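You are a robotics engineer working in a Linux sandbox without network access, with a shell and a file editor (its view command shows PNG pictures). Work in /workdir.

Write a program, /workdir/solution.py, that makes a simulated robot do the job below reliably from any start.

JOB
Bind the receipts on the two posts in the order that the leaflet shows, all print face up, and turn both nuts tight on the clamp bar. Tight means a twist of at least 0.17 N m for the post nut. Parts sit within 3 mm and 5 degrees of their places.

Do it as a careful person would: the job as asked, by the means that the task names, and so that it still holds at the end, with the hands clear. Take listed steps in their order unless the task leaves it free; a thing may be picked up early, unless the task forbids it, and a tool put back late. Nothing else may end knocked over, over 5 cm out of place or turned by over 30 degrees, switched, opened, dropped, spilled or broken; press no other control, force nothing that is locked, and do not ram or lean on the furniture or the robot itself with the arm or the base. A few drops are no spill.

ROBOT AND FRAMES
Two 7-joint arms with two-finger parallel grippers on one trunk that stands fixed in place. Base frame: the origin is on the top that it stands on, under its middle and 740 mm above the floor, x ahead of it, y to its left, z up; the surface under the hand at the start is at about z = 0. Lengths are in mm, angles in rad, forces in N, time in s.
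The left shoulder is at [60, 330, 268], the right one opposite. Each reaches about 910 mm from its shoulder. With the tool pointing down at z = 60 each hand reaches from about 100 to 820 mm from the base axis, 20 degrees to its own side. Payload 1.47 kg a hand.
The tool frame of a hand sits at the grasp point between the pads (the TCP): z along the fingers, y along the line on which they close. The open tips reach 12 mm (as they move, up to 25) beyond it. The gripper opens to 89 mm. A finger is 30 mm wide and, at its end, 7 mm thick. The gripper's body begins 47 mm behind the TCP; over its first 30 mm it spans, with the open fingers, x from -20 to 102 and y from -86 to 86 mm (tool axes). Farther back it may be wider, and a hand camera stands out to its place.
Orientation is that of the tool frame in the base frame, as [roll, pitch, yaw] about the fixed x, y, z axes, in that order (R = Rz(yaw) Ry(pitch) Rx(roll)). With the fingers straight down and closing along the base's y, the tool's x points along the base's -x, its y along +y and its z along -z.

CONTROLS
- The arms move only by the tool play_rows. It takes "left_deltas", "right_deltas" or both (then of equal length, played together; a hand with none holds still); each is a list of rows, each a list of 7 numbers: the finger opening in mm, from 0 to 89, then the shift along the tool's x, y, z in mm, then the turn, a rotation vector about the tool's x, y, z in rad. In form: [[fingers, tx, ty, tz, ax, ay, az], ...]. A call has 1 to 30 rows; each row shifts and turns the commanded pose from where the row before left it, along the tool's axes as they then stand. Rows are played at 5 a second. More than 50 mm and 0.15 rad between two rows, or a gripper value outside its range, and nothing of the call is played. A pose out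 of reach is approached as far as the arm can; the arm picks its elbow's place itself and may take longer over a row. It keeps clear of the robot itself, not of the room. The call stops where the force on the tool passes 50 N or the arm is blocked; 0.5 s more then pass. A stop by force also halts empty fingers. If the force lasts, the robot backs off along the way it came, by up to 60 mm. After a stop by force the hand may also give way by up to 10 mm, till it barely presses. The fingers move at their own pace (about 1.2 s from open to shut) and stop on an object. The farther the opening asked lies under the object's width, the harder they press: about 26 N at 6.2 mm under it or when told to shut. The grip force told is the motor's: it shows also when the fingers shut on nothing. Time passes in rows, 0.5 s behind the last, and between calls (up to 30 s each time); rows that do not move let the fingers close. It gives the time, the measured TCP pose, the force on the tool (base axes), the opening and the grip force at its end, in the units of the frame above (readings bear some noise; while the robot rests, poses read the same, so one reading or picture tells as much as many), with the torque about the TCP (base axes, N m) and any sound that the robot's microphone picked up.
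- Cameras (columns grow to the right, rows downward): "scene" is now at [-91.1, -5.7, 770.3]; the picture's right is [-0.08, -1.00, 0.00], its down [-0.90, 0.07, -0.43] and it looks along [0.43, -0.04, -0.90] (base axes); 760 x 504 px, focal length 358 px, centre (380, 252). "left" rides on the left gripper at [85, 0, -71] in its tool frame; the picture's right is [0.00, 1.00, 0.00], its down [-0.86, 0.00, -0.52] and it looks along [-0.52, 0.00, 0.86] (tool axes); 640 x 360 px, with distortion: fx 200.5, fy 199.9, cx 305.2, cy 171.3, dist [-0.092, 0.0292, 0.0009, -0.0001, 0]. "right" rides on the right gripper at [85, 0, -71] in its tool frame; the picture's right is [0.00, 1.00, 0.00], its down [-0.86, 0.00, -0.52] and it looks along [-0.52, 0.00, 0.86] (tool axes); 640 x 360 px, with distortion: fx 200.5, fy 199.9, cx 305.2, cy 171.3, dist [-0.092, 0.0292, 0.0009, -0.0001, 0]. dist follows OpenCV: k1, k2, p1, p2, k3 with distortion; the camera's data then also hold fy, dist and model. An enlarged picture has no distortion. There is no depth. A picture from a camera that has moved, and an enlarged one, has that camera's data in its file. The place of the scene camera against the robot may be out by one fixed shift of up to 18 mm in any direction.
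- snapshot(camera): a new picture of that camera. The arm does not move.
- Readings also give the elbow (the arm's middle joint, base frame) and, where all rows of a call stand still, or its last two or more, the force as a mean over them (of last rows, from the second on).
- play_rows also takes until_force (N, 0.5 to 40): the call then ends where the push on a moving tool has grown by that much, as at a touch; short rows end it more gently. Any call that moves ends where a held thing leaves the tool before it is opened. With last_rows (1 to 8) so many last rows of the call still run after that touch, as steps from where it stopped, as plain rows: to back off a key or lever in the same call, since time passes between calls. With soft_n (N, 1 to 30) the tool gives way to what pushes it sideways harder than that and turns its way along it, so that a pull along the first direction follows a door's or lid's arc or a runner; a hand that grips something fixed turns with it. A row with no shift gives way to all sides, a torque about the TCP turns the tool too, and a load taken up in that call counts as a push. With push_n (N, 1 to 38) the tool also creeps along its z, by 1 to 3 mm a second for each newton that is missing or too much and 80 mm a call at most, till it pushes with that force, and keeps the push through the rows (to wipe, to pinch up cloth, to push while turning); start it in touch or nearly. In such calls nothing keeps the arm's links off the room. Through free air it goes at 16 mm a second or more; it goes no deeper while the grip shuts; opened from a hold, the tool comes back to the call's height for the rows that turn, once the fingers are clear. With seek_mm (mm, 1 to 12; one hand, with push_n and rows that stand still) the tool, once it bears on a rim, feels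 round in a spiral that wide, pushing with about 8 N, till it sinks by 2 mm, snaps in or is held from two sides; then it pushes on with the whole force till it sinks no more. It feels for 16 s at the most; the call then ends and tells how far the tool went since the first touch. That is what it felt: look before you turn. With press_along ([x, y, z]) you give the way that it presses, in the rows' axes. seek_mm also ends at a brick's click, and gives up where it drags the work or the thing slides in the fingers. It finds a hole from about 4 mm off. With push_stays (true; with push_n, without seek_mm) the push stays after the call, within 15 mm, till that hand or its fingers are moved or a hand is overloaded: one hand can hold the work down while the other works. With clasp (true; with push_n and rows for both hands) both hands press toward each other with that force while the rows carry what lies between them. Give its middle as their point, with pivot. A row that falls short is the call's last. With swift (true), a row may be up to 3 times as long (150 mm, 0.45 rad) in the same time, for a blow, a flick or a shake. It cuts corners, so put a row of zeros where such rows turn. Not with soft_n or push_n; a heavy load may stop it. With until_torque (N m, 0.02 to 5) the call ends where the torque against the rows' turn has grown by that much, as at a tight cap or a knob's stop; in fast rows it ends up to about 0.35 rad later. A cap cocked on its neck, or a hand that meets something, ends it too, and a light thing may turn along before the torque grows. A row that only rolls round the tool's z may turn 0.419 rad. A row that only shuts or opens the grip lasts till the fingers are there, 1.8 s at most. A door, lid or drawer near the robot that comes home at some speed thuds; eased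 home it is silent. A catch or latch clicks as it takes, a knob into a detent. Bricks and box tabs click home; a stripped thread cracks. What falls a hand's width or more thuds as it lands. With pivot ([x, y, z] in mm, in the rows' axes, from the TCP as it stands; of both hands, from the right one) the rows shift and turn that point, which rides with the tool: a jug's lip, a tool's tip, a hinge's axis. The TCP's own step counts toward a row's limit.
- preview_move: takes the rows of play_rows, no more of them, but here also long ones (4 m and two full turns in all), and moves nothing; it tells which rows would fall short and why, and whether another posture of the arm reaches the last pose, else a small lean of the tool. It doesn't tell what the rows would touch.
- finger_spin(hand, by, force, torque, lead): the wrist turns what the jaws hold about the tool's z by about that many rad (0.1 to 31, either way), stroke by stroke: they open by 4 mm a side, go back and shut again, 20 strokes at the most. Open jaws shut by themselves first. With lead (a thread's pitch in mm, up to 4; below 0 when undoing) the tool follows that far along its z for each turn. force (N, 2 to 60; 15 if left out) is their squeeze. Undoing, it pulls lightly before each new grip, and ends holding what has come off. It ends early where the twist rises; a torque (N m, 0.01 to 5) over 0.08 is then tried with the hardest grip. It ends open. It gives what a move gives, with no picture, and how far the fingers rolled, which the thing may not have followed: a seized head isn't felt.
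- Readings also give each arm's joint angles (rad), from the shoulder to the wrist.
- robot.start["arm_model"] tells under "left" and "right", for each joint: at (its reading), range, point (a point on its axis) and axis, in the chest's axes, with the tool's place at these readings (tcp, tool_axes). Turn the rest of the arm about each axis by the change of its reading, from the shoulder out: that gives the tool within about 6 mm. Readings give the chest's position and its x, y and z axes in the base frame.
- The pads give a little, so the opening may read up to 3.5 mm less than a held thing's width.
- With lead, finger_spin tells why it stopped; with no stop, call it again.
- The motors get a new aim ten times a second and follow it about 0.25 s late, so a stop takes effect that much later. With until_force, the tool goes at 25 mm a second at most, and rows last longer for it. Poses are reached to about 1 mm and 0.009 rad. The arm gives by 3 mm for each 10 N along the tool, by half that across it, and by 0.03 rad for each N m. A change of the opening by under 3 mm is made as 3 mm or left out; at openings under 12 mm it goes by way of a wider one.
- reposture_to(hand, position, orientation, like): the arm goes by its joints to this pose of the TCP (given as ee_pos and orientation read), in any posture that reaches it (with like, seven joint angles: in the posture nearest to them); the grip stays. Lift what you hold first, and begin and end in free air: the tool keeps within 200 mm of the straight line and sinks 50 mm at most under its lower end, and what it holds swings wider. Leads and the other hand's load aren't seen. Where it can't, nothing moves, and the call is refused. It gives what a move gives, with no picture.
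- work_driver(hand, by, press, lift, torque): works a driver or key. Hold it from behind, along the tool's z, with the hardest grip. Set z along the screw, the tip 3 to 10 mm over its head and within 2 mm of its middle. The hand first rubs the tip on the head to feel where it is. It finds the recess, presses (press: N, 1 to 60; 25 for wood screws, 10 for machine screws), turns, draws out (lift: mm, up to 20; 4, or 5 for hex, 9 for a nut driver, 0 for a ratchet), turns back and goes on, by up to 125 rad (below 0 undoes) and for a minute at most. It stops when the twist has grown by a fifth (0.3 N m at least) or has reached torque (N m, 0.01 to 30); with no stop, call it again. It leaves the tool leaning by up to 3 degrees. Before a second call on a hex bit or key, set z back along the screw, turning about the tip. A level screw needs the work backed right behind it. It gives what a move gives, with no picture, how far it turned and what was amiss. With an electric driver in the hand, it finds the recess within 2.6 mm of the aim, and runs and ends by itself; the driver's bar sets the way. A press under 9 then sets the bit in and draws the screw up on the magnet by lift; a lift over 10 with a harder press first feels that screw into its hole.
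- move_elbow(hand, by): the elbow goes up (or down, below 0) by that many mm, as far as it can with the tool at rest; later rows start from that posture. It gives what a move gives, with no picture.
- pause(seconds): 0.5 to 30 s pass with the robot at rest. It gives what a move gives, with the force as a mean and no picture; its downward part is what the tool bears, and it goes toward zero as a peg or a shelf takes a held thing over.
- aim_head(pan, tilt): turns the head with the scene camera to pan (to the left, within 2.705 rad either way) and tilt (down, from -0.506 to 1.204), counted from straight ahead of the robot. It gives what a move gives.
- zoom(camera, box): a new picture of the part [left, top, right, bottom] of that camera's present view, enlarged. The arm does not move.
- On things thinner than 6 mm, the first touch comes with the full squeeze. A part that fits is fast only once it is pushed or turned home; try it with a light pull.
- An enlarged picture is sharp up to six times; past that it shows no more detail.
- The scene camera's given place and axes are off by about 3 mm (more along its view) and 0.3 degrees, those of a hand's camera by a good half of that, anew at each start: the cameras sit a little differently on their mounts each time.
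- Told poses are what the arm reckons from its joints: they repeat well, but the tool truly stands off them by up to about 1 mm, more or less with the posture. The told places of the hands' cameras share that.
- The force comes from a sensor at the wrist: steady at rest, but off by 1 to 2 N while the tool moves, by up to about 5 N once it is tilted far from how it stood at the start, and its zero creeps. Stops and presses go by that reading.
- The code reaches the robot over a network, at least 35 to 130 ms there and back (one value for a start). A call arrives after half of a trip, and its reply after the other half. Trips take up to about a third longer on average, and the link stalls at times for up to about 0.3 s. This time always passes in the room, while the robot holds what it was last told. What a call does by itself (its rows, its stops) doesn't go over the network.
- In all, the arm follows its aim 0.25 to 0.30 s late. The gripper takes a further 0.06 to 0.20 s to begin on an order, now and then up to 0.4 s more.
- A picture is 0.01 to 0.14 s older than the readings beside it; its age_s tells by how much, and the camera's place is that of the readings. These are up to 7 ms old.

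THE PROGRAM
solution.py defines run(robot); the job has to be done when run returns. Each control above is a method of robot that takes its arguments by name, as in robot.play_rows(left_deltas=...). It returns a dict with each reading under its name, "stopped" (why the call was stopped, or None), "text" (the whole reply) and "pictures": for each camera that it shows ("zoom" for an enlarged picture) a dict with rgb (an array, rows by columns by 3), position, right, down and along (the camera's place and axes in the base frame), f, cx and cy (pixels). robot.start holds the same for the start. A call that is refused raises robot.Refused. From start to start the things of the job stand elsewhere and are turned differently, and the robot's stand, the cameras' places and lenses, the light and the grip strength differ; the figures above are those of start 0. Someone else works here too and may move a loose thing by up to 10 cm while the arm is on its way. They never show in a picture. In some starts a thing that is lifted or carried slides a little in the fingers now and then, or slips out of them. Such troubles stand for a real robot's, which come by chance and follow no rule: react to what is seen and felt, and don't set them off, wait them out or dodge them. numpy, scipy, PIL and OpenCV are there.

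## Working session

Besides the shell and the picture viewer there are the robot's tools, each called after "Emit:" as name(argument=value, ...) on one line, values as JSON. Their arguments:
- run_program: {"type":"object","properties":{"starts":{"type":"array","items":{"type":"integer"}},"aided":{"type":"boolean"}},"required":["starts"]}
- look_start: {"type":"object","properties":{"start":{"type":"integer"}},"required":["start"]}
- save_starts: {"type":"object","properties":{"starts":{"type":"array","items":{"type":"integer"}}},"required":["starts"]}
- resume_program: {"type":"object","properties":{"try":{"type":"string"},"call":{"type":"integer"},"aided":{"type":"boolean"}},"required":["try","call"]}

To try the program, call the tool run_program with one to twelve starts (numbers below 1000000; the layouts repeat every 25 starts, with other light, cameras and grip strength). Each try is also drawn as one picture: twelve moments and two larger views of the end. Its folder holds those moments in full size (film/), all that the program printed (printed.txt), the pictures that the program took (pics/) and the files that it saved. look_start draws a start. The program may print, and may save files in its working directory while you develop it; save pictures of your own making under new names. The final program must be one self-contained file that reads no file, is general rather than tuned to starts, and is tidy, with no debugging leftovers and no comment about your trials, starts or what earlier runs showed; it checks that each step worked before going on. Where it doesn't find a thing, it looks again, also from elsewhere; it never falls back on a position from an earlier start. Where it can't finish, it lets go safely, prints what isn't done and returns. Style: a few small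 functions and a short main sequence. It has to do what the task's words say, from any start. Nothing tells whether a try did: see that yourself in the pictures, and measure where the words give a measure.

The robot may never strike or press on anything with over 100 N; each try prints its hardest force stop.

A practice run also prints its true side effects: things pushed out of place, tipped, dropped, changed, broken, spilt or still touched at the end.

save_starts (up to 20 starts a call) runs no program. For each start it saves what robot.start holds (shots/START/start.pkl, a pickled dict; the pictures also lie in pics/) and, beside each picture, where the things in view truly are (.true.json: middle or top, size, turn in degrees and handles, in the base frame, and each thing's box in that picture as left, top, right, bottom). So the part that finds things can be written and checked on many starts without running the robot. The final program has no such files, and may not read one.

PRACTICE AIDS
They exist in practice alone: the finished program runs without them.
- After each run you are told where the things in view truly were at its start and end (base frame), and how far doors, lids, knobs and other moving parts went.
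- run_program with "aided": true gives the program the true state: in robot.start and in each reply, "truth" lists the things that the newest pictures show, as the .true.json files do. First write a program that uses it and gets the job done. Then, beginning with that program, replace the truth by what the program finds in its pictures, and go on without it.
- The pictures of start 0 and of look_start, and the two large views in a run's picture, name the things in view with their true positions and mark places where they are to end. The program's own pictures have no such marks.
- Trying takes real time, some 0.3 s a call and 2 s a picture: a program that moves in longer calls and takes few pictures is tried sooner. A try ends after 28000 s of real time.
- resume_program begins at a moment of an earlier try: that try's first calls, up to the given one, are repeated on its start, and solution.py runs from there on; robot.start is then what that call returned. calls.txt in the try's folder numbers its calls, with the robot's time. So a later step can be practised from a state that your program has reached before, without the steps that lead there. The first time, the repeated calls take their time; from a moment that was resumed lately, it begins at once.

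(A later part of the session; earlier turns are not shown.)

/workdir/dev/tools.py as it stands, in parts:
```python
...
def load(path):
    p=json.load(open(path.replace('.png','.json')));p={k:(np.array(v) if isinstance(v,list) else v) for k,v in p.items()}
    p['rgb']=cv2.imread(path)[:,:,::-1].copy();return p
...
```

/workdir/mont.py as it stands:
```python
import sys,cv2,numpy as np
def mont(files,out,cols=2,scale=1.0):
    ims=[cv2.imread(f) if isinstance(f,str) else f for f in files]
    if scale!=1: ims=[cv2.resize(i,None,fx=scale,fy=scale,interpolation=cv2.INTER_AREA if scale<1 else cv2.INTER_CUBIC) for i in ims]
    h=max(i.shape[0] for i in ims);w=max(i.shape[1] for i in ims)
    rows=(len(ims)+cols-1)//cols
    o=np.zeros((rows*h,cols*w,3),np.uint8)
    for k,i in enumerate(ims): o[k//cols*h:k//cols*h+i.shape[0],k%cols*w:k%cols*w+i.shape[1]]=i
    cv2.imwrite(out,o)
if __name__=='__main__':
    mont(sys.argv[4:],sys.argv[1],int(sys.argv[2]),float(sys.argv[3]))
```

Emit:
run_program(starts=[401,412,420,421,407,410])

```text
start 401: the program ran to its end; ended at 1200 s after 987 calls; force stops 0; side effects: none; picture: runs/066_start401/film.png
truly, at the start (base frame, mm): binder back middle [351.0, -122.0, 44.0], turned -85.0 degrees; receipt wad middle [388.0, 88.0, 6.0], turned -100.0 degrees; tab divider middle [279.0, -296.0, 13.0], turned -94.0 degrees; receipt wad middle [159.0, 152.0, 6.0], turned -178.0 degrees; tab divider middle [449.0, -306.0, 13.0], turned -94.0 degrees; receipt wad middle [484.0, 111.0, 6.0], turned -87.0 degrees; tab divider middle [194.0, -290.0, 13.0], turned -94.0 degrees; receipt wad middle [295.0, 155.0, 6.0], turned -100.0 degrees; tab divider middle [364.0, -301.0, 13.0], turned -94.0 degrees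; binder cover middle [370.0, 40.0, 14.0], turned -19.0 degrees; clamp bar middle [221.0, -28.0, 5.0], turned -37.0 degrees; post nut middle [198.0, 71.0, 8.0], turned 76.0 degrees; post nut middle [258.0, -115.0, 8.0], turned -63.0 degrees; leaflet middle [627.0, -107.0, 133.0], turned -90.0 degrees; divider rest middle [322.0, -291.0, 6.0], turned -94.0 degrees; cover rest middle [475.0, -90.0, 6.0], turned -90.0 degrees
truly, at the end (base frame, mm): binder back middle [356.0, -120.0, 44.0], turned -90.0 degrees; receipt wad middle [356.0, -114.0, 15.0], turned -90.0 degrees; tab divider middle [355.0, -121.0, 21.0], turned -90.0 degrees; receipt wad middle [356.0, -114.0, 28.0], turned -90.0 degrees; tab divider middle [356.0, -120.0, 35.0], turned -90.0 degrees; receipt wad middle [356.0, -114.0, 42.0], turned -90.0 degrees; tab divider middle [355.0, -120.0, 48.0], turned -90.0 degrees; receipt wad middle [355.0, -113.0, 55.0], turned -90.0 degrees; tab divider middle [355.0, -120.0, 62.0], turned -90.0 degrees; binder cover middle [356.0, -113.0, 64.0], turned -90.0 degrees; clamp bar middle [371.0, -113.0, 70.0], turned -89.0 degrees; post nut middle [371.0, -154.0, 82.0], turned -111.0 degrees; post nut middle [371.0, -74.0, 82.0], turned -25.0 degrees; ribbon cassette middle [230.0, 430.0, 16.0], turned -90.0 degrees; printer body middle [330.0, 570.0, 34.0], turned -90.0 degrees; print head middle [305.0, 405.0, 6.0], turned -90.0 degrees
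Done: the receipts are bound and both nuts are tight.

start 412: the program ran to its end; ended at 1659 s after 1234 calls; force stops 0; side effects: none; picture: runs/066_start412/film.png
truly, at the start (base frame, mm): binder back middle [317.0, -342.0, 44.0], turned -85.0 degrees; receipt wad middle [390.0, -122.0, 6.0], turned -92.0 degrees; tab divider middle [169.0, -552.0, 13.0], turned -111.0 degrees; receipt wad middle [111.0, -149.0, 6.0], turned 86.0 degrees; tab divider middle [328.0, -613.0, 13.0], turned -111.0 degrees; receipt wad middle [473.0, -134.0, 6.0], turned 88.0 degrees; tab divider middle [90.0, -521.0, 13.0], turned -111.0 degrees; receipt wad middle [231.0, -105.0, 6.0], turned -61.0 degrees; tab divider middle [248.0, -582.0, 13.0], turned -111.0 degrees; binder cover middle [161.0, -476.0, 15.0], turned -26.0 degrees; clamp bar middle [401.0, -309.0, 5.0], turned -88.0 degrees; post nut middle [155.0, -330.0, 8.0], turned 178.0 degrees; post nut middle [225.0, -309.0, 8.0], turned 95.0 degrees; divider rest middle [212.0, -561.0, 6.0], turned -111.0 degrees; thumb nut middle [230.0, 35.0, 8.0], turned -90.0 degrees; thumb nut middle [230.0, 95.0, 8.0], turned -90.0 degrees
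truly, at the end (base frame, mm): binder back middle [383.0, 29.0, 44.0], turned -10.0 degrees; receipt wad middle [377.0, 29.0, 15.0], turned -10.0 degrees; tab divider middle [385.0, 28.0, 21.0], turned -10.0 degrees; receipt wad middle [377.0, 31.0, 28.0], turned -10.0 degrees; tab divider middle [384.0, 29.0, 35.0], turned -10.0 degrees; receipt wad middle [377.0, 31.0, 42.0], turned -10.0 degrees; tab divider middle [384.0, 29.0, 48.0], turned -10.0 degrees; receipt wad middle [376.0, 30.0, 55.0], turned -10.0 degrees; tab divider middle [384.0, 29.0, 62.0], turned -10.0 degrees; binder cover middle [377.0, 30.0, 64.0], turned -10.0 degrees; clamp bar middle [379.0, 45.0, 70.0], turned 170.0 degrees; post nut middle [419.0, 38.0, 82.0], turned 134.0 degrees; post nut middle [340.0, 52.0, 82.0], turned -133.0 degrees; platen roller middle [239.0, 490.0, 19.0], turned -90.0 degrees; divider rest middle [212.0, -561.0, 6.0], turned -111.0 degrees; roller rest middle [240.0, 490.0, 11.0], turned -90.0 degrees
Setback: the nut slipped out
Setback: the nut had to be put right first
Setback: the nut had to be put right first
Done: the receipts are bound and both nuts are tight.

start 420: the program ran to its end; ended at 1343 s after 1013 calls; force stops 0; side effects: none; picture: runs/066_start420/film.png
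truly, at the start (base frame, mm): binder back middle [336.0, -80.0, 44.0], turned -101.0 degrees; receipt wad middle [385.0, 146.0, 6.0], turned -89.0 degrees; tab divider middle [289.0, -361.0, 13.0], turned -69.0 degrees; receipt wad middle [179.0, -22.0, 6.0], turned 122.0 degrees; tab divider middle [448.0, -301.0, 13.0], turned -69.0 degrees; receipt wad middle [477.0, 110.0, 6.0], turned -89.0 degrees; tab divider middle [209.0, -391.0, 13.0], turned -69.0 degrees; receipt wad middle [289.0, 103.0, 6.0], turned -98.0 degrees; tab divider middle [369.0, -331.0, 13.0], turned -69.0 degrees; binder cover middle [433.0, 166.0, 14.0], turned -75.0 degrees; clamp bar middle [155.0, -146.0, 5.0], turned -164.0 degrees; post nut middle [380.0, 37.0, 8.0], turned 76.0 degrees; post nut middle [38.0, -184.0, 8.0], turned 126.0 degrees; divider rest middle [327.0, -339.0, 6.0], turned -69.0 degrees; leaflet middle [627.0, -131.0, 133.0], turned -89.0 degrees; cover rest middle [475.0, -90.0, 6.0], turned -90.0 degrees
truly, at the end (base frame, mm): binder back middle [336.0, -79.0, 44.0], turned -102.0 degrees; receipt wad middle [337.0, -72.0, 15.0], turned -102.0 degrees; tab divider middle [336.0, -80.0, 21.0], turned -102.0 degrees; receipt wad middle [338.0, -73.0, 28.0], turned -102.0 degrees; tab divider middle [336.0, -79.0, 35.0], turned -102.0 degrees; receipt wad middle [337.0, -73.0, 42.0], turned -102.0 degrees; tab divider middle [335.0, -80.0, 48.0], turned -103.0 degrees; receipt wad middle [337.0, -73.0, 55.0], turned -103.0 degrees; tab divider middle [335.0, -80.0, 62.0], turned -102.0 degrees; binder cover middle [338.0, -73.0, 64.0], turned -102.0 degrees; clamp bar middle [352.0, -76.0, 70.0], turned -102.0 degrees; post nut middle [361.0, -37.0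, 83.0], turned -56.0 degrees; post nut middle [344.0, -115.0, 82.0], turned 87.0 degrees; ribbon cassette middle [230.0, 430.0, 16.0], turned -90.0 degrees; printer body middle [330.0, 570.0, 34.0], turned -90.0 degrees; print head middle [305.0, 405.0, 6.0], turned -90.0 degrees
Setback: the right hand was stopped on its way
Setback: the nut had to be put right first
Done: the receipts are bound and both nuts are tight.

start 421: the program ran to its end; ended at 1287 s after 952 calls; force stops 0; side effects: none; picture: runs/066_start421/film.png
truly, at the start (base frame, mm): binder back middle [216.0, -320.0, 44.0], turned -68.0 degrees; receipt wad middle [344.0, -84.0, 6.0], turned -84.0 degrees; tab divider middle [169.0, -539.0, 13.0], turned -87.0 degrees; receipt wad middle [66.0, -198.0, 6.0], turned -178.0 degrees; tab divider middle [339.0, -531.0, 13.0], turned -87.0 degrees; receipt wad middle [434.0, -105.0, 6.0], turned -94.0 degrees; receipt wad middle [201.0, -54.0, 6.0], turned -74.0 degrees; tab divider middle [254.0, -535.0, 13.0], turned -87.0 degrees; binder cover middle [272.0, -569.0, 15.0], turned 155.0 degrees; clamp bar middle [326.0, -313.0, 5.0], turned -94.0 degrees; post nut middle [377.0, -385.0, 8.0], turned -38.0 degrees; post nut middle [254.0, -162.0, 8.0], turned 175.0 degrees; rubber band carton middle [482.0, 40.0, 13.0], turned -93.0 degrees; leaflet middle [581.0, -323.0, 133.0], turned -89.0 degrees; index tab carton middle [548.0, 0.0, 20.0], turned -86.0 degrees; cover rest middle [425.0, -290.0, 6.0], turned -90.0 degrees
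truly, at the end (base frame, mm): binder back middle [327.0, 76.0, 44.0], turned -19.0 degrees; receipt wad middle [322.0, 77.0, 15.0], turned -19.0 degrees; tab divider middle [329.0, 75.0, 21.0], turned -19.0 degrees; receipt wad middle [322.0, 78.0, 28.0], turned -19.0 degrees; tab divider middle [328.0, 76.0, 35.0], turned -19.0 degrees; receipt wad middle [322.0, 78.0, 42.0], turned -19.0 degrees; tab divider middle [327.0, 76.0, 48.0], turned -19.0 degrees; receipt wad middle [320.0, 77.0, 55.0], turned -19.0 degrees; tab divider middle [328.0, 76.0, 62.0], turned -19.0 degrees; binder cover middle [321.0, 77.0, 64.0], turned -19.0 degrees; clamp bar middle [327.0, 92.0, 70.0], turned 161.0 degrees; post nut middle [364.0, 79.0, 82.0], turned -179.0 degrees; post nut middle [289.0, 105.0, 82.0], turned -36.0 degrees; platen roller middle [190.0, 540.0, 19.0], turned -90.0 degrees; divider rest middle [211.0, -530.0, 6.0], turned -87.0 degrees; roller rest middle [190.0, 540.0, 11.0], turned -90.0 degrees
Setback: the white wad could not be gripped
Done: the receipts are bound and both nuts are tight.

start 407: the program ran to its end; ended at 1212 s after 906 calls; force stops 0; side effects: none; picture: runs/066_start407/film.png
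truly, at the start (base frame, mm): binder back middle [241.0, -26.0, 44.0], turned 76.0 degrees; receipt wad middle [342.0, 160.0, 6.0], turned -88.0 degrees; tab divider middle [255.0, -270.0, 13.0], turned -86.0 degrees; receipt wad middle [114.0, 186.0, 6.0], turned 17.0 degrees; tab divider middle [424.0, -257.0, 13.0], turned -86.0 degrees; receipt wad middle [427.0, 160.0, 6.0], turned -89.0 degrees; tab divider middle [170.0, -277.0, 13.0], turned -86.0 degrees; receipt wad middle [256.0, 201.0, 6.0], turned -79.0 degrees; tab divider middle [340.0, -264.0, 13.0], turned -86.0 degrees; binder cover middle [387.0, 194.0, 14.0], turned 109.0 degrees; clamp bar middle [327.0, -58.0, 5.0], turned -97.0 degrees; post nut middle [-21.0, -98.0, 8.0], turned -76.0 degrees; post nut middle [419.0, -148.0, 8.0], turned 36.0 degrees; leaflet middle [575.0, -52.0, 133.0], turned -90.0 degrees; rubber band carton middle [482.0, 290.0, 13.0], turned -93.0 degrees; cover rest middle [425.0, -40.0, 6.0], turned -90.0 degrees
truly, at the end (base frame, mm): binder back middle [265.0, -31.0, 44.0], turned 95.0 degrees; receipt wad middle [265.0, -37.0, 15.0], turned 96.0 degrees; tab divider middle [265.0, -29.0, 21.0], turned 96.0 degrees; receipt wad middle [266.0, -38.0, 28.0], turned 96.0 degrees; tab divider middle [265.0, -30.0, 35.0], turned 96.0 degrees; receipt wad middle [266.0, -38.0, 42.0], turned 96.0 degrees; tab divider middle [266.0, -30.0, 48.0], turned 95.0 degrees; receipt wad middle [266.0, -38.0, 55.0], turned 95.0 degrees; tab divider middle [265.0, -30.0, 62.0], turned 96.0 degrees; binder cover middle [266.0, -37.0, 64.0], turned 96.0 degrees; clamp bar middle [251.0, -39.0, 70.0], turned -85.0 degrees; post nut middle [246.0, 1.0, 83.0], turned -94.0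 degrees; post nut middle [254.0, -78.0, 82.0], turned -98.0 degrees; ribbon cassette middle [180.0, 480.0, 16.0], turned -90.0 degrees; print head middle [255.0, 455.0, 6.0], turned -90.0 degrees; printer body middle [280.0, 620.0, 34.0], turned -90.0 degrees
Setback: the red divider slipped out
Done: the receipts are bound and both nuts are tight.

start 410: the program ran to its end; ended at 1322 s after 1023 calls; force stops 0; side effects: none; picture: runs/066_start410/film.png
truly, at the start (base frame, mm): binder back middle [259.0, -60.0, 44.0], turned 65.0 degrees; receipt wad middle [391.0, 166.0, 6.0], turned -91.0 degrees; tab divider middle [306.0, -267.0, 13.0], turned -91.0 degrees; receipt wad middle [161.0, 155.0, 6.0], turned -132.0 degrees; tab divider middle [476.0, -270.0, 13.0], turned -91.0 degrees; receipt wad middle [464.0, 161.0, 6.0], turned -91.0 degrees; tab divider middle [221.0, -265.0, 13.0], turned -91.0 degrees; receipt wad middle [280.0, 207.0, 6.0], turned -88.0 degrees; tab divider middle [391.0, -268.0, 13.0], turned -91.0 degrees; binder cover middle [432.0, -26.0, 12.0], turned 45.0 degrees; clamp bar middle [423.0, -44.0, 5.0], turned 87.0 degrees; post nut middle [103.0, -218.0, 8.0], turned -116.0 degrees; post nut middle [110.0, -45.0, 8.0], turned 36.0 degrees; cover rest middle [475.0, -40.0, 6.0], turned -90.0 degrees; leaflet middle [625.0, -36.0, 133.0], turned -91.0 degrees; divider rest middle [349.0, -260.0, 6.0], turned -91.0 degrees
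truly, at the end (base frame, mm): binder back middle [253.0, -55.0, 44.0], turned 58.0 degrees; receipt wad middle [250.0, -60.0, 15.0], turned 58.0 degrees; tab divider middle [254.0, -55.0, 22.0], turned 57.0 degrees; receipt wad middle [250.0, -61.0, 28.0], turned 57.0 degrees; tab divider middle [254.0, -55.0, 35.0], turned 57.0 degrees; receipt wad middle [250.0, -61.0, 42.0], turned 57.0 degrees; tab divider middle [254.0, -53.0, 48.0], turned 58.0 degrees; receipt wad middle [251.0, -60.0, 55.0], turned 58.0 degrees; tab divider middle [253.0, -54.0, 62.0], turned 58.0 degrees; binder cover middle [250.0, -60.0, 64.0], turned 58.0 degrees; clamp bar middle [237.0, -52.0, 70.0], turned 57.0 degrees; post nut middle [216.0, -85.0, 82.0], turned -3.0 degrees; post nut middle [258.0, -18.0, 82.0], turned 143.0 degrees; ribbon cassette middle [230.0, 480.0, 16.0], turned -90.0 degrees; thumb nut middle [230.0, 395.0, 8.0], turned -90.0 degrees; print head middle [305.0, 455.0, 6.0], turned -90.0 degrees
Setback: the nut had to be put right first
Done: the receipts are bound and both nuts are tight.
```

```bash
cd /workdir; cat runs/066_start412/printed.txt | tail -8; ls runs/066_start412/film
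```

```text
Setback: the nut slipped out
Setback: the nut had to be put right first
Setback: the nut had to be put right first
Done: the receipts are bound and both nuts are tight.
00_0s.png
01_50s.png
02_106s.png
03_150s.png
04_241s.png
05_374s.png
06_573s.png
07_753s.png
08_942s.png
09_1105s.png
10_1363s.png
11_1659s.png
```

View /workdir/runs/066_start412/film.png

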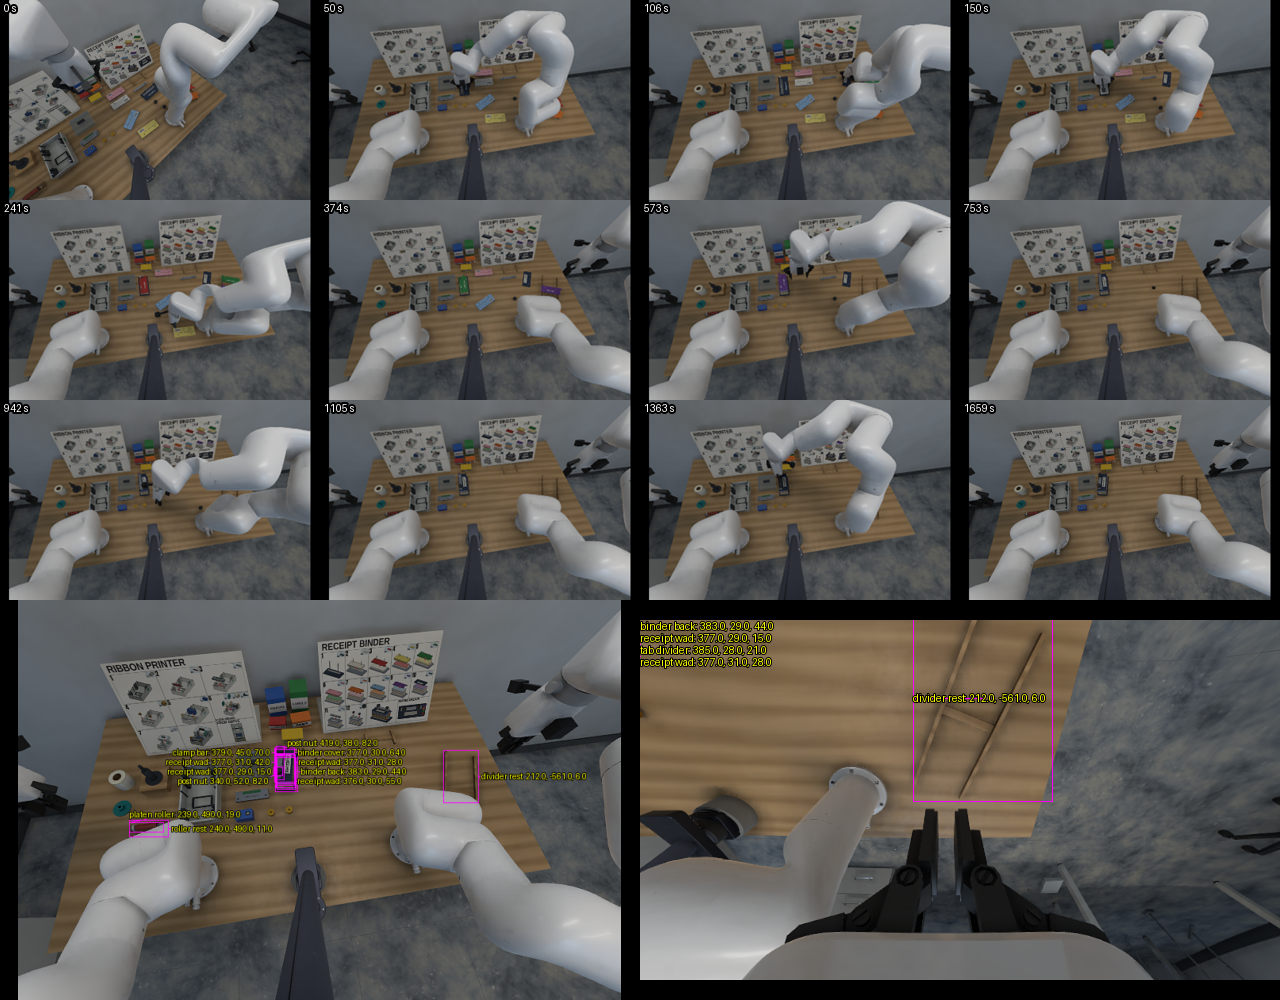

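Emit:
run_program(starts=[402,406,408,416,422,423])

```text
start 402: the program ran to its end; ended at 1206 s after 946 calls; force stops 0; side effects: none; picture: runs/067_start402/film.png
truly, at the start (base frame, mm): binder back middle [305.0, -153.0, 44.0], turned -82.0 degrees; receipt wad middle [364.0, 18.0, 6.0], turned -95.0 degrees; tab divider middle [273.0, -384.0, 13.0], turned -93.0 degrees; receipt wad middle [117.0, 149.0, 6.0], turned -175.0 degrees; tab divider middle [442.0, -393.0, 13.0], turned -93.0 degrees; receipt wad middle [458.0, 101.0, 6.0], turned -86.0 degrees; tab divider middle [188.0, -380.0, 13.0], turned -93.0 degrees; receipt wad middle [279.0, 28.0, 6.0], turned -98.0 degrees; tab divider middle [358.0, -388.0, 13.0], turned -93.0 degrees; binder cover middle [303.0, 16.0, 14.0], turned -82.0 degrees; clamp bar middle [93.0, -146.0, 5.0], turned -149.0 degrees; post nut middle [214.0, -111.0, 8.0], turned -170.0 degrees; post nut middle [171.0, 21.0, 8.0], turned -59.0 degrees; divider rest middle [316.0, -379.0, 6.0], turned -93.0 degrees; rubber band carton middle [532.0, 190.0, 13.0], turned -93.0 degrees; index tab carton middle [598.0, 150.0, 20.0], turned -86.0 degrees
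truly, at the end (base frame, mm): binder back middle [288.0, -162.0, 44.0], turned -66.0 degrees; receipt wad middle [286.0, -157.0, 15.0], turned -66.0 degrees; tab divider middle [288.0, -164.0, 22.0], turned -66.0 degrees; receipt wad middle [286.0, -157.0, 28.0], turned -66.0 degrees; tab divider middle [289.0, -164.0, 35.0], turned -66.0 degrees; receipt wad middle [285.0, -157.0, 42.0], turned -66.0 degrees; tab divider middle [289.0, -164.0, 48.0], turned -66.0 degrees; receipt wad middle [285.0, -158.0, 55.0], turned -66.0 degrees; tab divider middle [288.0, -162.0, 62.0], turned -66.0 degrees; binder cover middle [285.0, -157.0, 64.0], turned -65.0 degrees; clamp bar middle [299.0, -151.0, 70.0], turned 115.0 degrees; post nut middle [283.0, -114.0, 82.0], turned -115.0 degrees; post nut middle [316.0, -187.0, 82.0], turned 106.0 degrees; printer body middle [330.0, 520.0, 34.0], turned -90.0 degrees; ribbon cassette middle [230.0, 380.0, 16.0], turned -90.0 degrees; platen roller middle [239.0, 690.0, 19.0], turned -90.0 degrees
Setback: the clamp bar slipped out
Done: the receipts are bound and both nuts are tight.

start 406: the program ran to its end; ended at 1166 s after 892 calls; force stops 0; side effects: none; picture: runs/067_start406/film.png
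truly, at the start (base frame, mm): binder back middle [302.0, -19.0, 44.0], turned 94.0 degrees; receipt wad middle [388.0, 203.0, 6.0], turned -85.0 degrees; tab divider middle [261.0, -278.0, 13.0], turned -97.0 degrees; receipt wad middle [149.0, -61.0, 6.0], turned -76.0 degrees; tab divider middle [430.0, -299.0, 13.0], turned -97.0 degrees; receipt wad middle [481.0, 145.0, 6.0], turned -89.0 degrees; tab divider middle [177.0, -268.0, 13.0], turned -97.0 degrees; receipt wad middle [210.0, 131.0, 6.0], turned -84.0 degrees; tab divider middle [346.0, -289.0, 13.0], turned -97.0 degrees; binder cover middle [250.0, -290.0, 15.0], turned -85.0 degrees; clamp bar middle [385.0, 45.0, 5.0], turned -104.0 degrees; post nut middle [264.0, 265.0, 8.0], turned 116.0 degrees; post nut middle [86.0, 119.0, 8.0], turned -162.0 degrees; leaflet middle [625.0, -51.0, 133.0], turned -91.0 degrees; cover rest middle [475.0, -40.0, 6.0], turned -90.0 degrees; index tab carton middle [598.0, 250.0, 20.0], turned -86.0 degrees
truly, at the end (base frame, mm): binder back middle [303.0, -19.0, 44.0], turned 89.0 degrees; receipt wad middle [304.0, -26.0, 15.0], turned 89.0 degrees; tab divider middle [303.0, -18.0, 22.0], turned 89.0 degrees; receipt wad middle [304.0, -25.0, 28.0], turned 89.0 degrees; tab divider middle [303.0, -18.0, 35.0], turned 89.0 degrees; receipt wad middle [304.0, -25.0, 42.0], turned 89.0 degrees; tab divider middle [303.0, -19.0, 48.0], turned 89.0 degrees; receipt wad middle [303.0, -26.0, 55.0], turned 89.0 degrees; tab divider middle [303.0, -18.0, 62.0], turned 90.0 degrees; binder cover middle [304.0, -26.0, 64.0], turned 88.0 degrees; clamp bar middle [288.0, -26.0, 70.0], turned -91.0 degrees; post nut middle [287.0, -65.0, 82.0], turned -140.0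 degrees; post nut middle [289.0, 15.0, 82.0], turned 22.0 degrees; ribbon cassette middle [230.0, 480.0, 16.0], turned -90.0 degrees; print head middle [305.0, 455.0, 6.0], turned -90.0 degrees; printer body middle [330.0, 620.0, 34.0], turned -90.0 degrees
Done: the receipts are bound and both nuts are tight.

start 408: the program ran to its end; ended at 1221 s after 936 calls; force stops 0; side effects: none; picture: runs/067_start408/film.png
truly, at the start (base frame, mm): binder back middle [240.0, -14.0, 44.0], turned 38.0 degrees; receipt wad middle [342.0, 233.0, 6.0], turned -92.0 degrees; tab divider middle [261.0, -208.0, 13.0], turned -90.0 degrees; receipt wad middle [226.0, 169.0, 6.0], turned -171.0 degrees; tab divider middle [431.0, -209.0, 13.0], turned -90.0 degrees; receipt wad middle [427.0, 210.0, 6.0], turned -89.0 degrees; tab divider middle [176.0, -208.0, 13.0], turned -90.0 degrees; receipt wad middle [84.0, 197.0, 6.0], turned 106.0 degrees; tab divider middle [346.0, -209.0, 13.0], turned -90.0 degrees; binder cover middle [385.0, -98.0, 14.0], turned 78.0 degrees; clamp bar middle [318.0, 101.0, 5.0], turned 5.0 degrees; post nut middle [118.0, -22.0, 8.0], turned -91.0 degrees; post nut middle [23.0, -134.0, 8.0], turned -2.0 degrees; leaflet middle [582.0, -2.0, 133.0], turned -92.0 degrees; cover rest middle [425.0, 10.0, 6.0], turned -90.0 degrees; divider rest middle [304.0, -201.0, 6.0], turned -90.0 degrees
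truly, at the end (base frame, mm): binder back middle [246.0, -28.0, 44.0], turned 48.0 degrees; receipt wad middle [242.0, -32.0, 15.0], turned 47.0 degrees; tab divider middle [247.0, -27.0, 22.0], turned 48.0 degrees; receipt wad middle [242.0, -32.0, 28.0], turned 48.0 degrees; tab divider middle [246.0, -27.0, 35.0], turned 48.0 degrees; receipt wad middle [242.0, -33.0, 42.0], turned 48.0 degrees; tab divider middle [247.0, -27.0, 48.0], turned 48.0 degrees; receipt wad middle [243.0, -32.0, 55.0], turned 48.0 degrees; tab divider middle [246.0, -27.0, 62.0], turned 48.0 degrees; binder cover middle [243.0, -33.0, 64.0], turned 48.0 degrees; clamp bar middle [230.0, -22.0, 70.0], turned -132.0 degrees; post nut middle [257.0, 8.0, 82.0], turned 22.0 degrees; post nut middle [204.0, -52.0, 82.0], turned 124.0 degrees; print head middle [255.0, 505.0, 6.0], turned -90.0 degrees; roll hood middle [365.0, 490.0, 25.0], turned -90.0 degrees; printer body middle [280.0, 670.0, 34.0], turned -90.0 degrees
Done: the receipts are bound and both nuts are tight.

start 416: the program ran to its end; ended at 1985 s after 1348 calls; force stops 0; side effects: rb rest was pushed out of place; picture: runs/067_start416/film.png
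truly, at the start (base frame, mm): binder back middle [305.0, 31.0, 44.0], turned 83.0 degrees; receipt wad middle [345.0, 228.0, 6.0], turned -94.0 degrees; tab divider middle [251.0, -177.0, 13.0], turned -96.0 degrees; receipt wad middle [112.0, 136.0, 6.0], turned -92.0 degrees; tab divider middle [420.0, -196.0, 13.0], turned -96.0 degrees; receipt wad middle [425.0, 200.0, 6.0], turned -87.0 degrees; tab divider middle [166.0, -168.0, 13.0], turned -96.0 degrees; receipt wad middle [239.0, 233.0, 6.0], turned -85.0 degrees; tab divider middle [335.0, -187.0, 13.0], turned -96.0 degrees; binder cover middle [426.0, -260.0, 15.0], turned -167.0 degrees; clamp bar middle [204.0, 21.0, 5.0], turned -112.0 degrees; post nut middle [111.0, 6.0, 8.0], turned -43.0 degrees; post nut middle [90.0, -186.0, 8.0], turned 60.0 degrees; leaflet middle [579.0, 10.0, 133.0], turned -90.0 degrees; cover rest middle [425.0, 10.0, 6.0], turned -90.0 degrees; divider rest middle [294.0, -175.0, 6.0], turned -96.0 degrees
truly, at the end (base frame, mm): binder back middle [301.0, 33.0, 44.0], turned 79.0 degrees; receipt wad middle [300.0, 27.0, 15.0], turned 80.0 degrees; tab divider middle [301.0, 33.0, 22.0], turned 79.0 degrees; receipt wad middle [299.0, 27.0, 28.0], turned 79.0 degrees; tab divider middle [301.0, 33.0, 35.0], turned 79.0 degrees; receipt wad middle [299.0, 27.0, 42.0], turned 79.0 degrees; tab divider middle [301.0, 34.0, 48.0], turned 79.0 degrees; receipt wad middle [300.0, 27.0, 55.0], turned 79.0 degrees; tab divider middle [301.0, 35.0, 62.0], turned 80.0 degrees; binder cover middle [299.0, 27.0, 64.0], turned 80.0 degrees; clamp bar middle [285.0, 29.0, 70.0], turned -101.0 degrees; post nut middle [292.0, 69.0, 82.0], turned 127.0 degrees; post nut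 middle [277.0, -9.0, 82.0], turned -156.0 degrees; print head middle [255.0, 505.0, 6.0], turned -90.0 degrees; roll hood middle [365.0, 490.0, 25.0], turned -90.0 degrees; printer body middle [280.0, 670.0, 34.0], turned -90.0 degrees
Setback: the red divider is not in the hand as it should be
Setback: the red divider had to be put right first
Setback: the red divider had to be put right first
Setback: the red divider had to be put right first
Setback: the red divider had to be put right first
Setback: the red divider had to be put right first
Setback: the red divider slipped out
Setback: the blue wad slipped out
Setback: the right hand was stopped on its way
Setback: the nut had to be put right first
Done: the receipts are bound and both nuts are tight.

start 422: the program ran to its end; ended at 1176 s after 869 calls; force stops 0; side effects: none; picture: runs/067_start422/film.png
truly, at the start (base frame, mm): binder back middle [294.0, 33.0, 44.0], turned 101.0 degrees; receipt wad middle [340.0, 201.0, 6.0], turned -83.0 degrees; tab divider middle [239.0, -218.0, 13.0], turned -95.0 degrees; receipt wad middle [104.0, 147.0, 6.0], turned 115.0 degrees; tab divider middle [409.0, -232.0, 13.0], turned -95.0 degrees; receipt wad middle [434.0, 202.0, 6.0], turned -97.0 degrees; tab divider middle [155.0, -210.0, 13.0], turned -95.0 degrees; receipt wad middle [224.0, 252.0, 6.0], turned -86.0 degrees; tab divider middle [324.0, -225.0, 13.0], turned -95.0 degrees; binder cover middle [325.0, -290.0, 15.0], turned -145.0 degrees; clamp bar middle [365.0, -95.0, 5.0], turned 19.0 degrees; post nut middle [260.0, 157.0, 8.0], turned -85.0 degrees; post nut middle [83.0, -73.0, 8.0], turned 52.0 degrees; leaflet middle [584.0, 22.0, 133.0], turned -90.0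 degrees; cover rest middle [425.0, 10.0, 6.0], turned -90.0 degrees; divider rest middle [283.0, -214.0, 6.0], turned -95.0 degrees
truly, at the end (base frame, mm): binder back middle [288.0, 33.0, 44.0], turned 97.0 degrees; receipt wad middle [289.0, 26.0, 15.0], turned 97.0 degrees; tab divider middle [289.0, 34.0, 22.0], turned 97.0 degrees; receipt wad middle [289.0, 26.0, 28.0], turned 97.0 degrees; tab divider middle [289.0, 34.0, 35.0], turned 97.0 degrees; receipt wad middle [290.0, 27.0, 42.0], turned 97.0 degrees; tab divider middle [289.0, 34.0, 48.0], turned 97.0 degrees; receipt wad middle [290.0, 27.0, 55.0], turned 97.0 degrees; tab divider middle [288.0, 34.0, 62.0], turned 97.0 degrees; binder cover middle [289.0, 27.0, 64.0], turned 97.0 degrees; clamp bar middle [274.0, 25.0, 70.0], turned 98.0 degrees; post nut middle [279.0, -15.0, 82.0], turned 37.0 degrees; post nut middle [269.0, 65.0, 82.0], turned 162.0 degrees; ribbon cassette middle [180.0, 530.0, 16.0], turned -90.0 degrees; print head middle [255.0, 505.0, 6.0], turned -90.0 degrees; thumb nut middle [180.0, 445.0, 8.0], turned -90.0 degrees
Done: the receipts are bound and both nuts are tight.

start 423: the program ran to its end; ended at 1553 s after 1148 calls; force stops 0; side effects: none; picture: runs/067_start423/film.png
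truly, at the start (base frame, mm): binder back middle [325.0, -19.0, 44.0], turned -88.0 degrees; receipt wad middle [314.0, 166.0, 6.0], turned -34.0 degrees; tab divider middle [307.0, -209.0, 13.0], turned -92.0 degrees; receipt wad middle [139.0, -16.0, 6.0], turned 153.0 degrees; tab divider middle [477.0, -214.0, 13.0], turned -92.0 degrees; receipt wad middle [459.0, 127.0, 6.0], turned -69.0 degrees; tab divider middle [222.0, -207.0, 13.0], turned -92.0 degrees; receipt wad middle [110.0, 207.0, 6.0], turned -2.0 degrees; tab divider middle [392.0, -212.0, 13.0], turned -92.0 degrees; binder cover middle [149.0, -32.0, 14.0], turned -154.0 degrees; clamp bar middle [395.0, -57.0, 5.0], turned -83.0 degrees; post nut middle [136.0, 78.0, 8.0], turned -143.0 degrees; post nut middle [153.0, -223.0, 8.0], turned -179.0 degrees; leaflet middle [629.0, -40.0, 133.0], turned -90.0 degrees; divider rest middle [350.0, -204.0, 6.0], turned -92.0 degrees; cover rest middle [475.0, -40.0, 6.0], turned -90.0 degrees
truly, at the end (base frame, mm): binder back middle [309.0, -12.0, 44.0], turned -81.0 degrees; receipt wad middle [308.0, -5.0, 15.0], turned -82.0 degrees; tab divider middle [310.0, -13.0, 22.0], turned -81.0 degrees; receipt wad middle [308.0, -7.0, 28.0], turned -81.0 degrees; tab divider middle [308.0, -12.0, 35.0], turned -81.0 degrees; receipt wad middle [308.0, -6.0, 42.0], turned -81.0 degrees; tab divider middle [309.0, -12.0, 48.0], turned -81.0 degrees; receipt wad middle [307.0, -5.0, 55.0], turned -81.0 degrees; tab divider middle [309.0, -12.0, 62.0], turned -81.0 degrees; binder cover middle [307.0, -6.0, 64.0], turned -81.0 degrees; clamp bar middle [323.0, -3.0, 70.0], turned -81.0 degrees; post nut middle [329.0, -43.0, 82.0], turned 14.0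 degrees; post nut middle [317.0, 36.0, 82.0], turned 3.0 degrees; ribbon cassette middle [230.0, 480.0, 16.0], turned -90.0 degrees; print head middle [305.0, 455.0, 6.0], turned -90.0 degrees; printer body middle [330.0, 620.0, 34.0], turned -90.0 degrees
Setback: the red divider is not in the hand as it should be
Setback: the red divider had to be put right first
Setback: the red divider had to be put right first
Setback: the orange divider is not in the hand as it should be
Setback: the nut had to be put right first
Done: the receipts are bound and both nuts are tight.
```

```bash
cd /workdir; for d in runs/066_* runs/067_*; do cmp -s solution.py $d/solution.py && echo -n "same " || echo -n "DIFFERENT "; echo $d; done; cat runs/067_start416/printed.txt; ls runs/067_start416/film; ls runs/067_start416/pics | wc -l; ls runs/067_start416/pics | head -8; sed -n 1,12p runs/067_start416/calls.txt
```

```text
same runs/066_start401
same runs/066_start407
same runs/066_start410
same runs/066_start412
same runs/066_start420
same runs/066_start421
same runs/067_start402
same runs/067_start406
same runs/067_start408
same runs/067_start416
same runs/067_start422
same runs/067_start423
Setback: the red divider is not in the hand as it should be
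Setback: the red divider had to be put right first
Setback: the red divider had to be put right first
Setback: the red divider had to be put right first
Setback: the red divider had to be put right first
Setback: the red divider had to be put right first
Setback: the red divider slipped out
Setback: the blue wad slipped out
Setback: the right hand was stopped on its way
Setback: the nut had to be put right first
Done: the receipts are bound and both nuts are tight.
00_0s.png
01_43s.png
02_95s.png
03_183s.png
04_297s.png
05_466s.png
06_714s.png
07_879s.png
08_1085s.png
09_1337s.png
10_1655s.png
11_1985s.png
738
000_left.json
000_left.png
000_right.json
000_right.png
000_scene.json
000_scene.png
002_scene.json
002_scene.png
1 1.3 s aim_head
2 1.4 s snapshot
3 1.6 s zoom
4 1.9 s zoom
5 7.9 s play_rows
6 9.1 s reposture_to
7 14.8 s play_rows
8 16.0 s reposture_to
9 16.1 s zoom
10 16.9 s zoom
11 17.6 s zoom
12 17.8 s zoom
```

View /workdir/runs/067_start416/film.png

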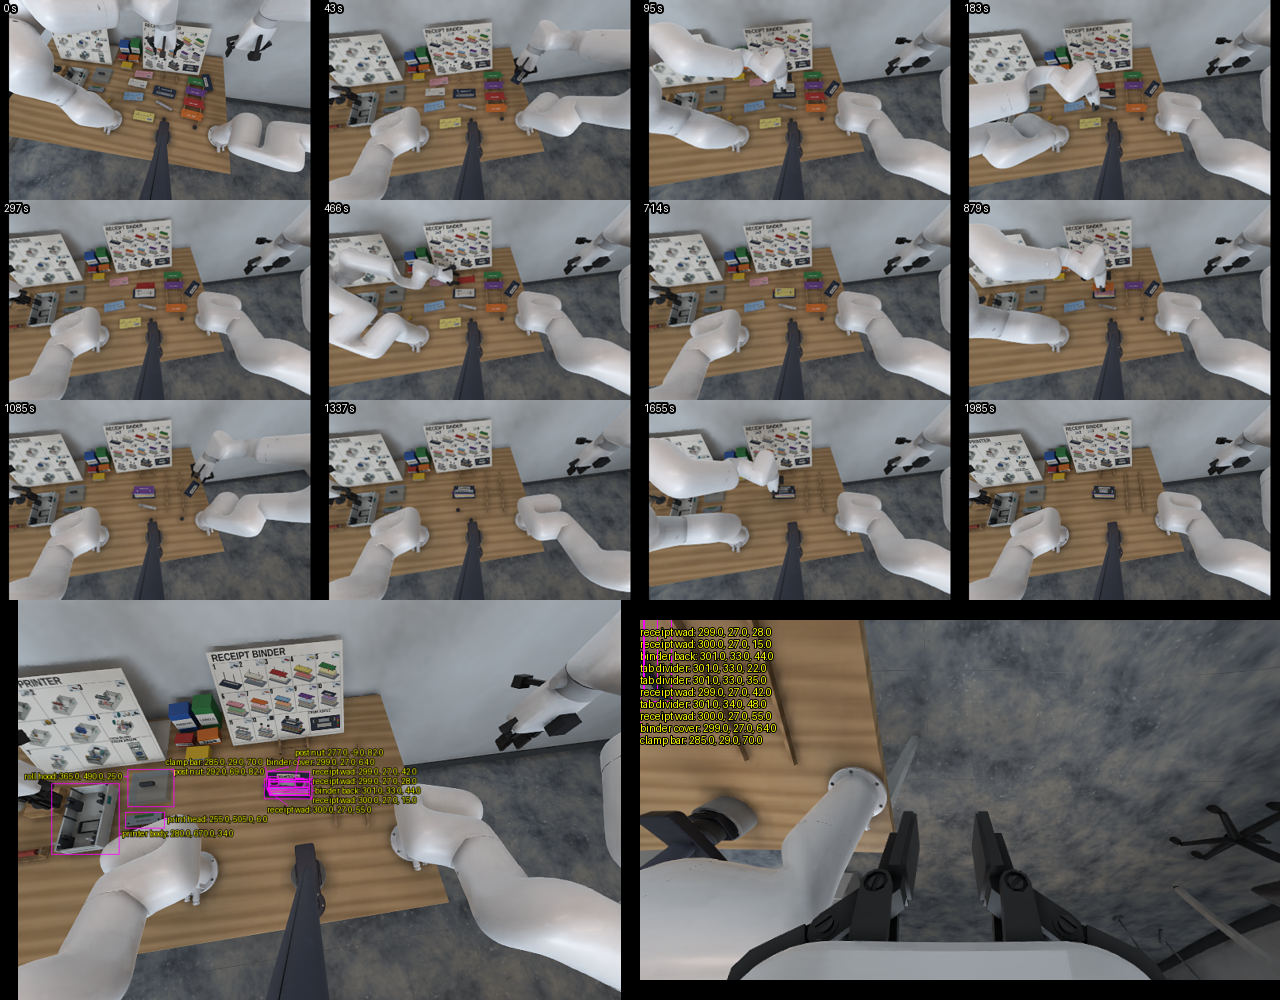

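```bash
cd /workdir; cat > dev/t76.py <<'E'
import glob,json,cv2,numpy as np,sys,os
sys.path.insert(0,'dev')
from mont import mont
d='runs/067_start416'
T={int(l.split()[0]):float(l.split()[1]) for l in open(d+'/calls.txt') if l[0].isdigit()}
ims=[];last=-99
for f in sorted(glob.glob(d+'/pics/*zoom*.json'),key=lambda f:int(os.path.basename(f).split('_')[0])):
    n=int(os.path.basename(f).split('_')[0]);j=json.load(open(f));t=T.get(n,0)
    p=np.array(j['position'])
    if p[2]>600 and j['f']<900 and 100<t<760 and t-last>25:
        im=cv2.imread(f[:-5]+'.png');P=np.array([[540,180,0],[540,-180,0],[230,180,0],[230,-180,0]])-p
        u=np.c_[j['f']*(P@j['right'])/(P@j['along'])+j['cx'],j['f']*(P@j['down'])/(P@j['along'])+j['cy']]
        a=np.maximum(u.min(0),0).astype(int);b=u.max(0).astype(int)
        im=cv2.convertScaleAbs(cv2.resize(im[a[1]:b[1],a[0]:b[0]],(450,330),interpolation=cv2.INTER_CUBIC),alpha=1.4)
        cv2.putText(im,'%d s'%t,(5,22),0,.7,(0,255,255),2);ims.append(im);last=t
mont(ims[:16],'view/a.png',4)
ends=[]
for d in sorted(glob.glob('runs/06[67]_*')):
    fs=sorted(glob.glob(d+'/pics/*zoom*.png'),key=lambda f:int(os.path.basename(f).split('_')[0]))
    im=cv2.convertScaleAbs(cv2.resize(cv2.imread(fs[-2]),(600,338)),alpha=1.3)
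    cv2.putText(im,d[-3:],(5,22),0,.7,(0,255,255),2);ends.append(im)
mont(ends,'view/b.png',3)
E
python dev/t76.py
```

```text
(no output)
```

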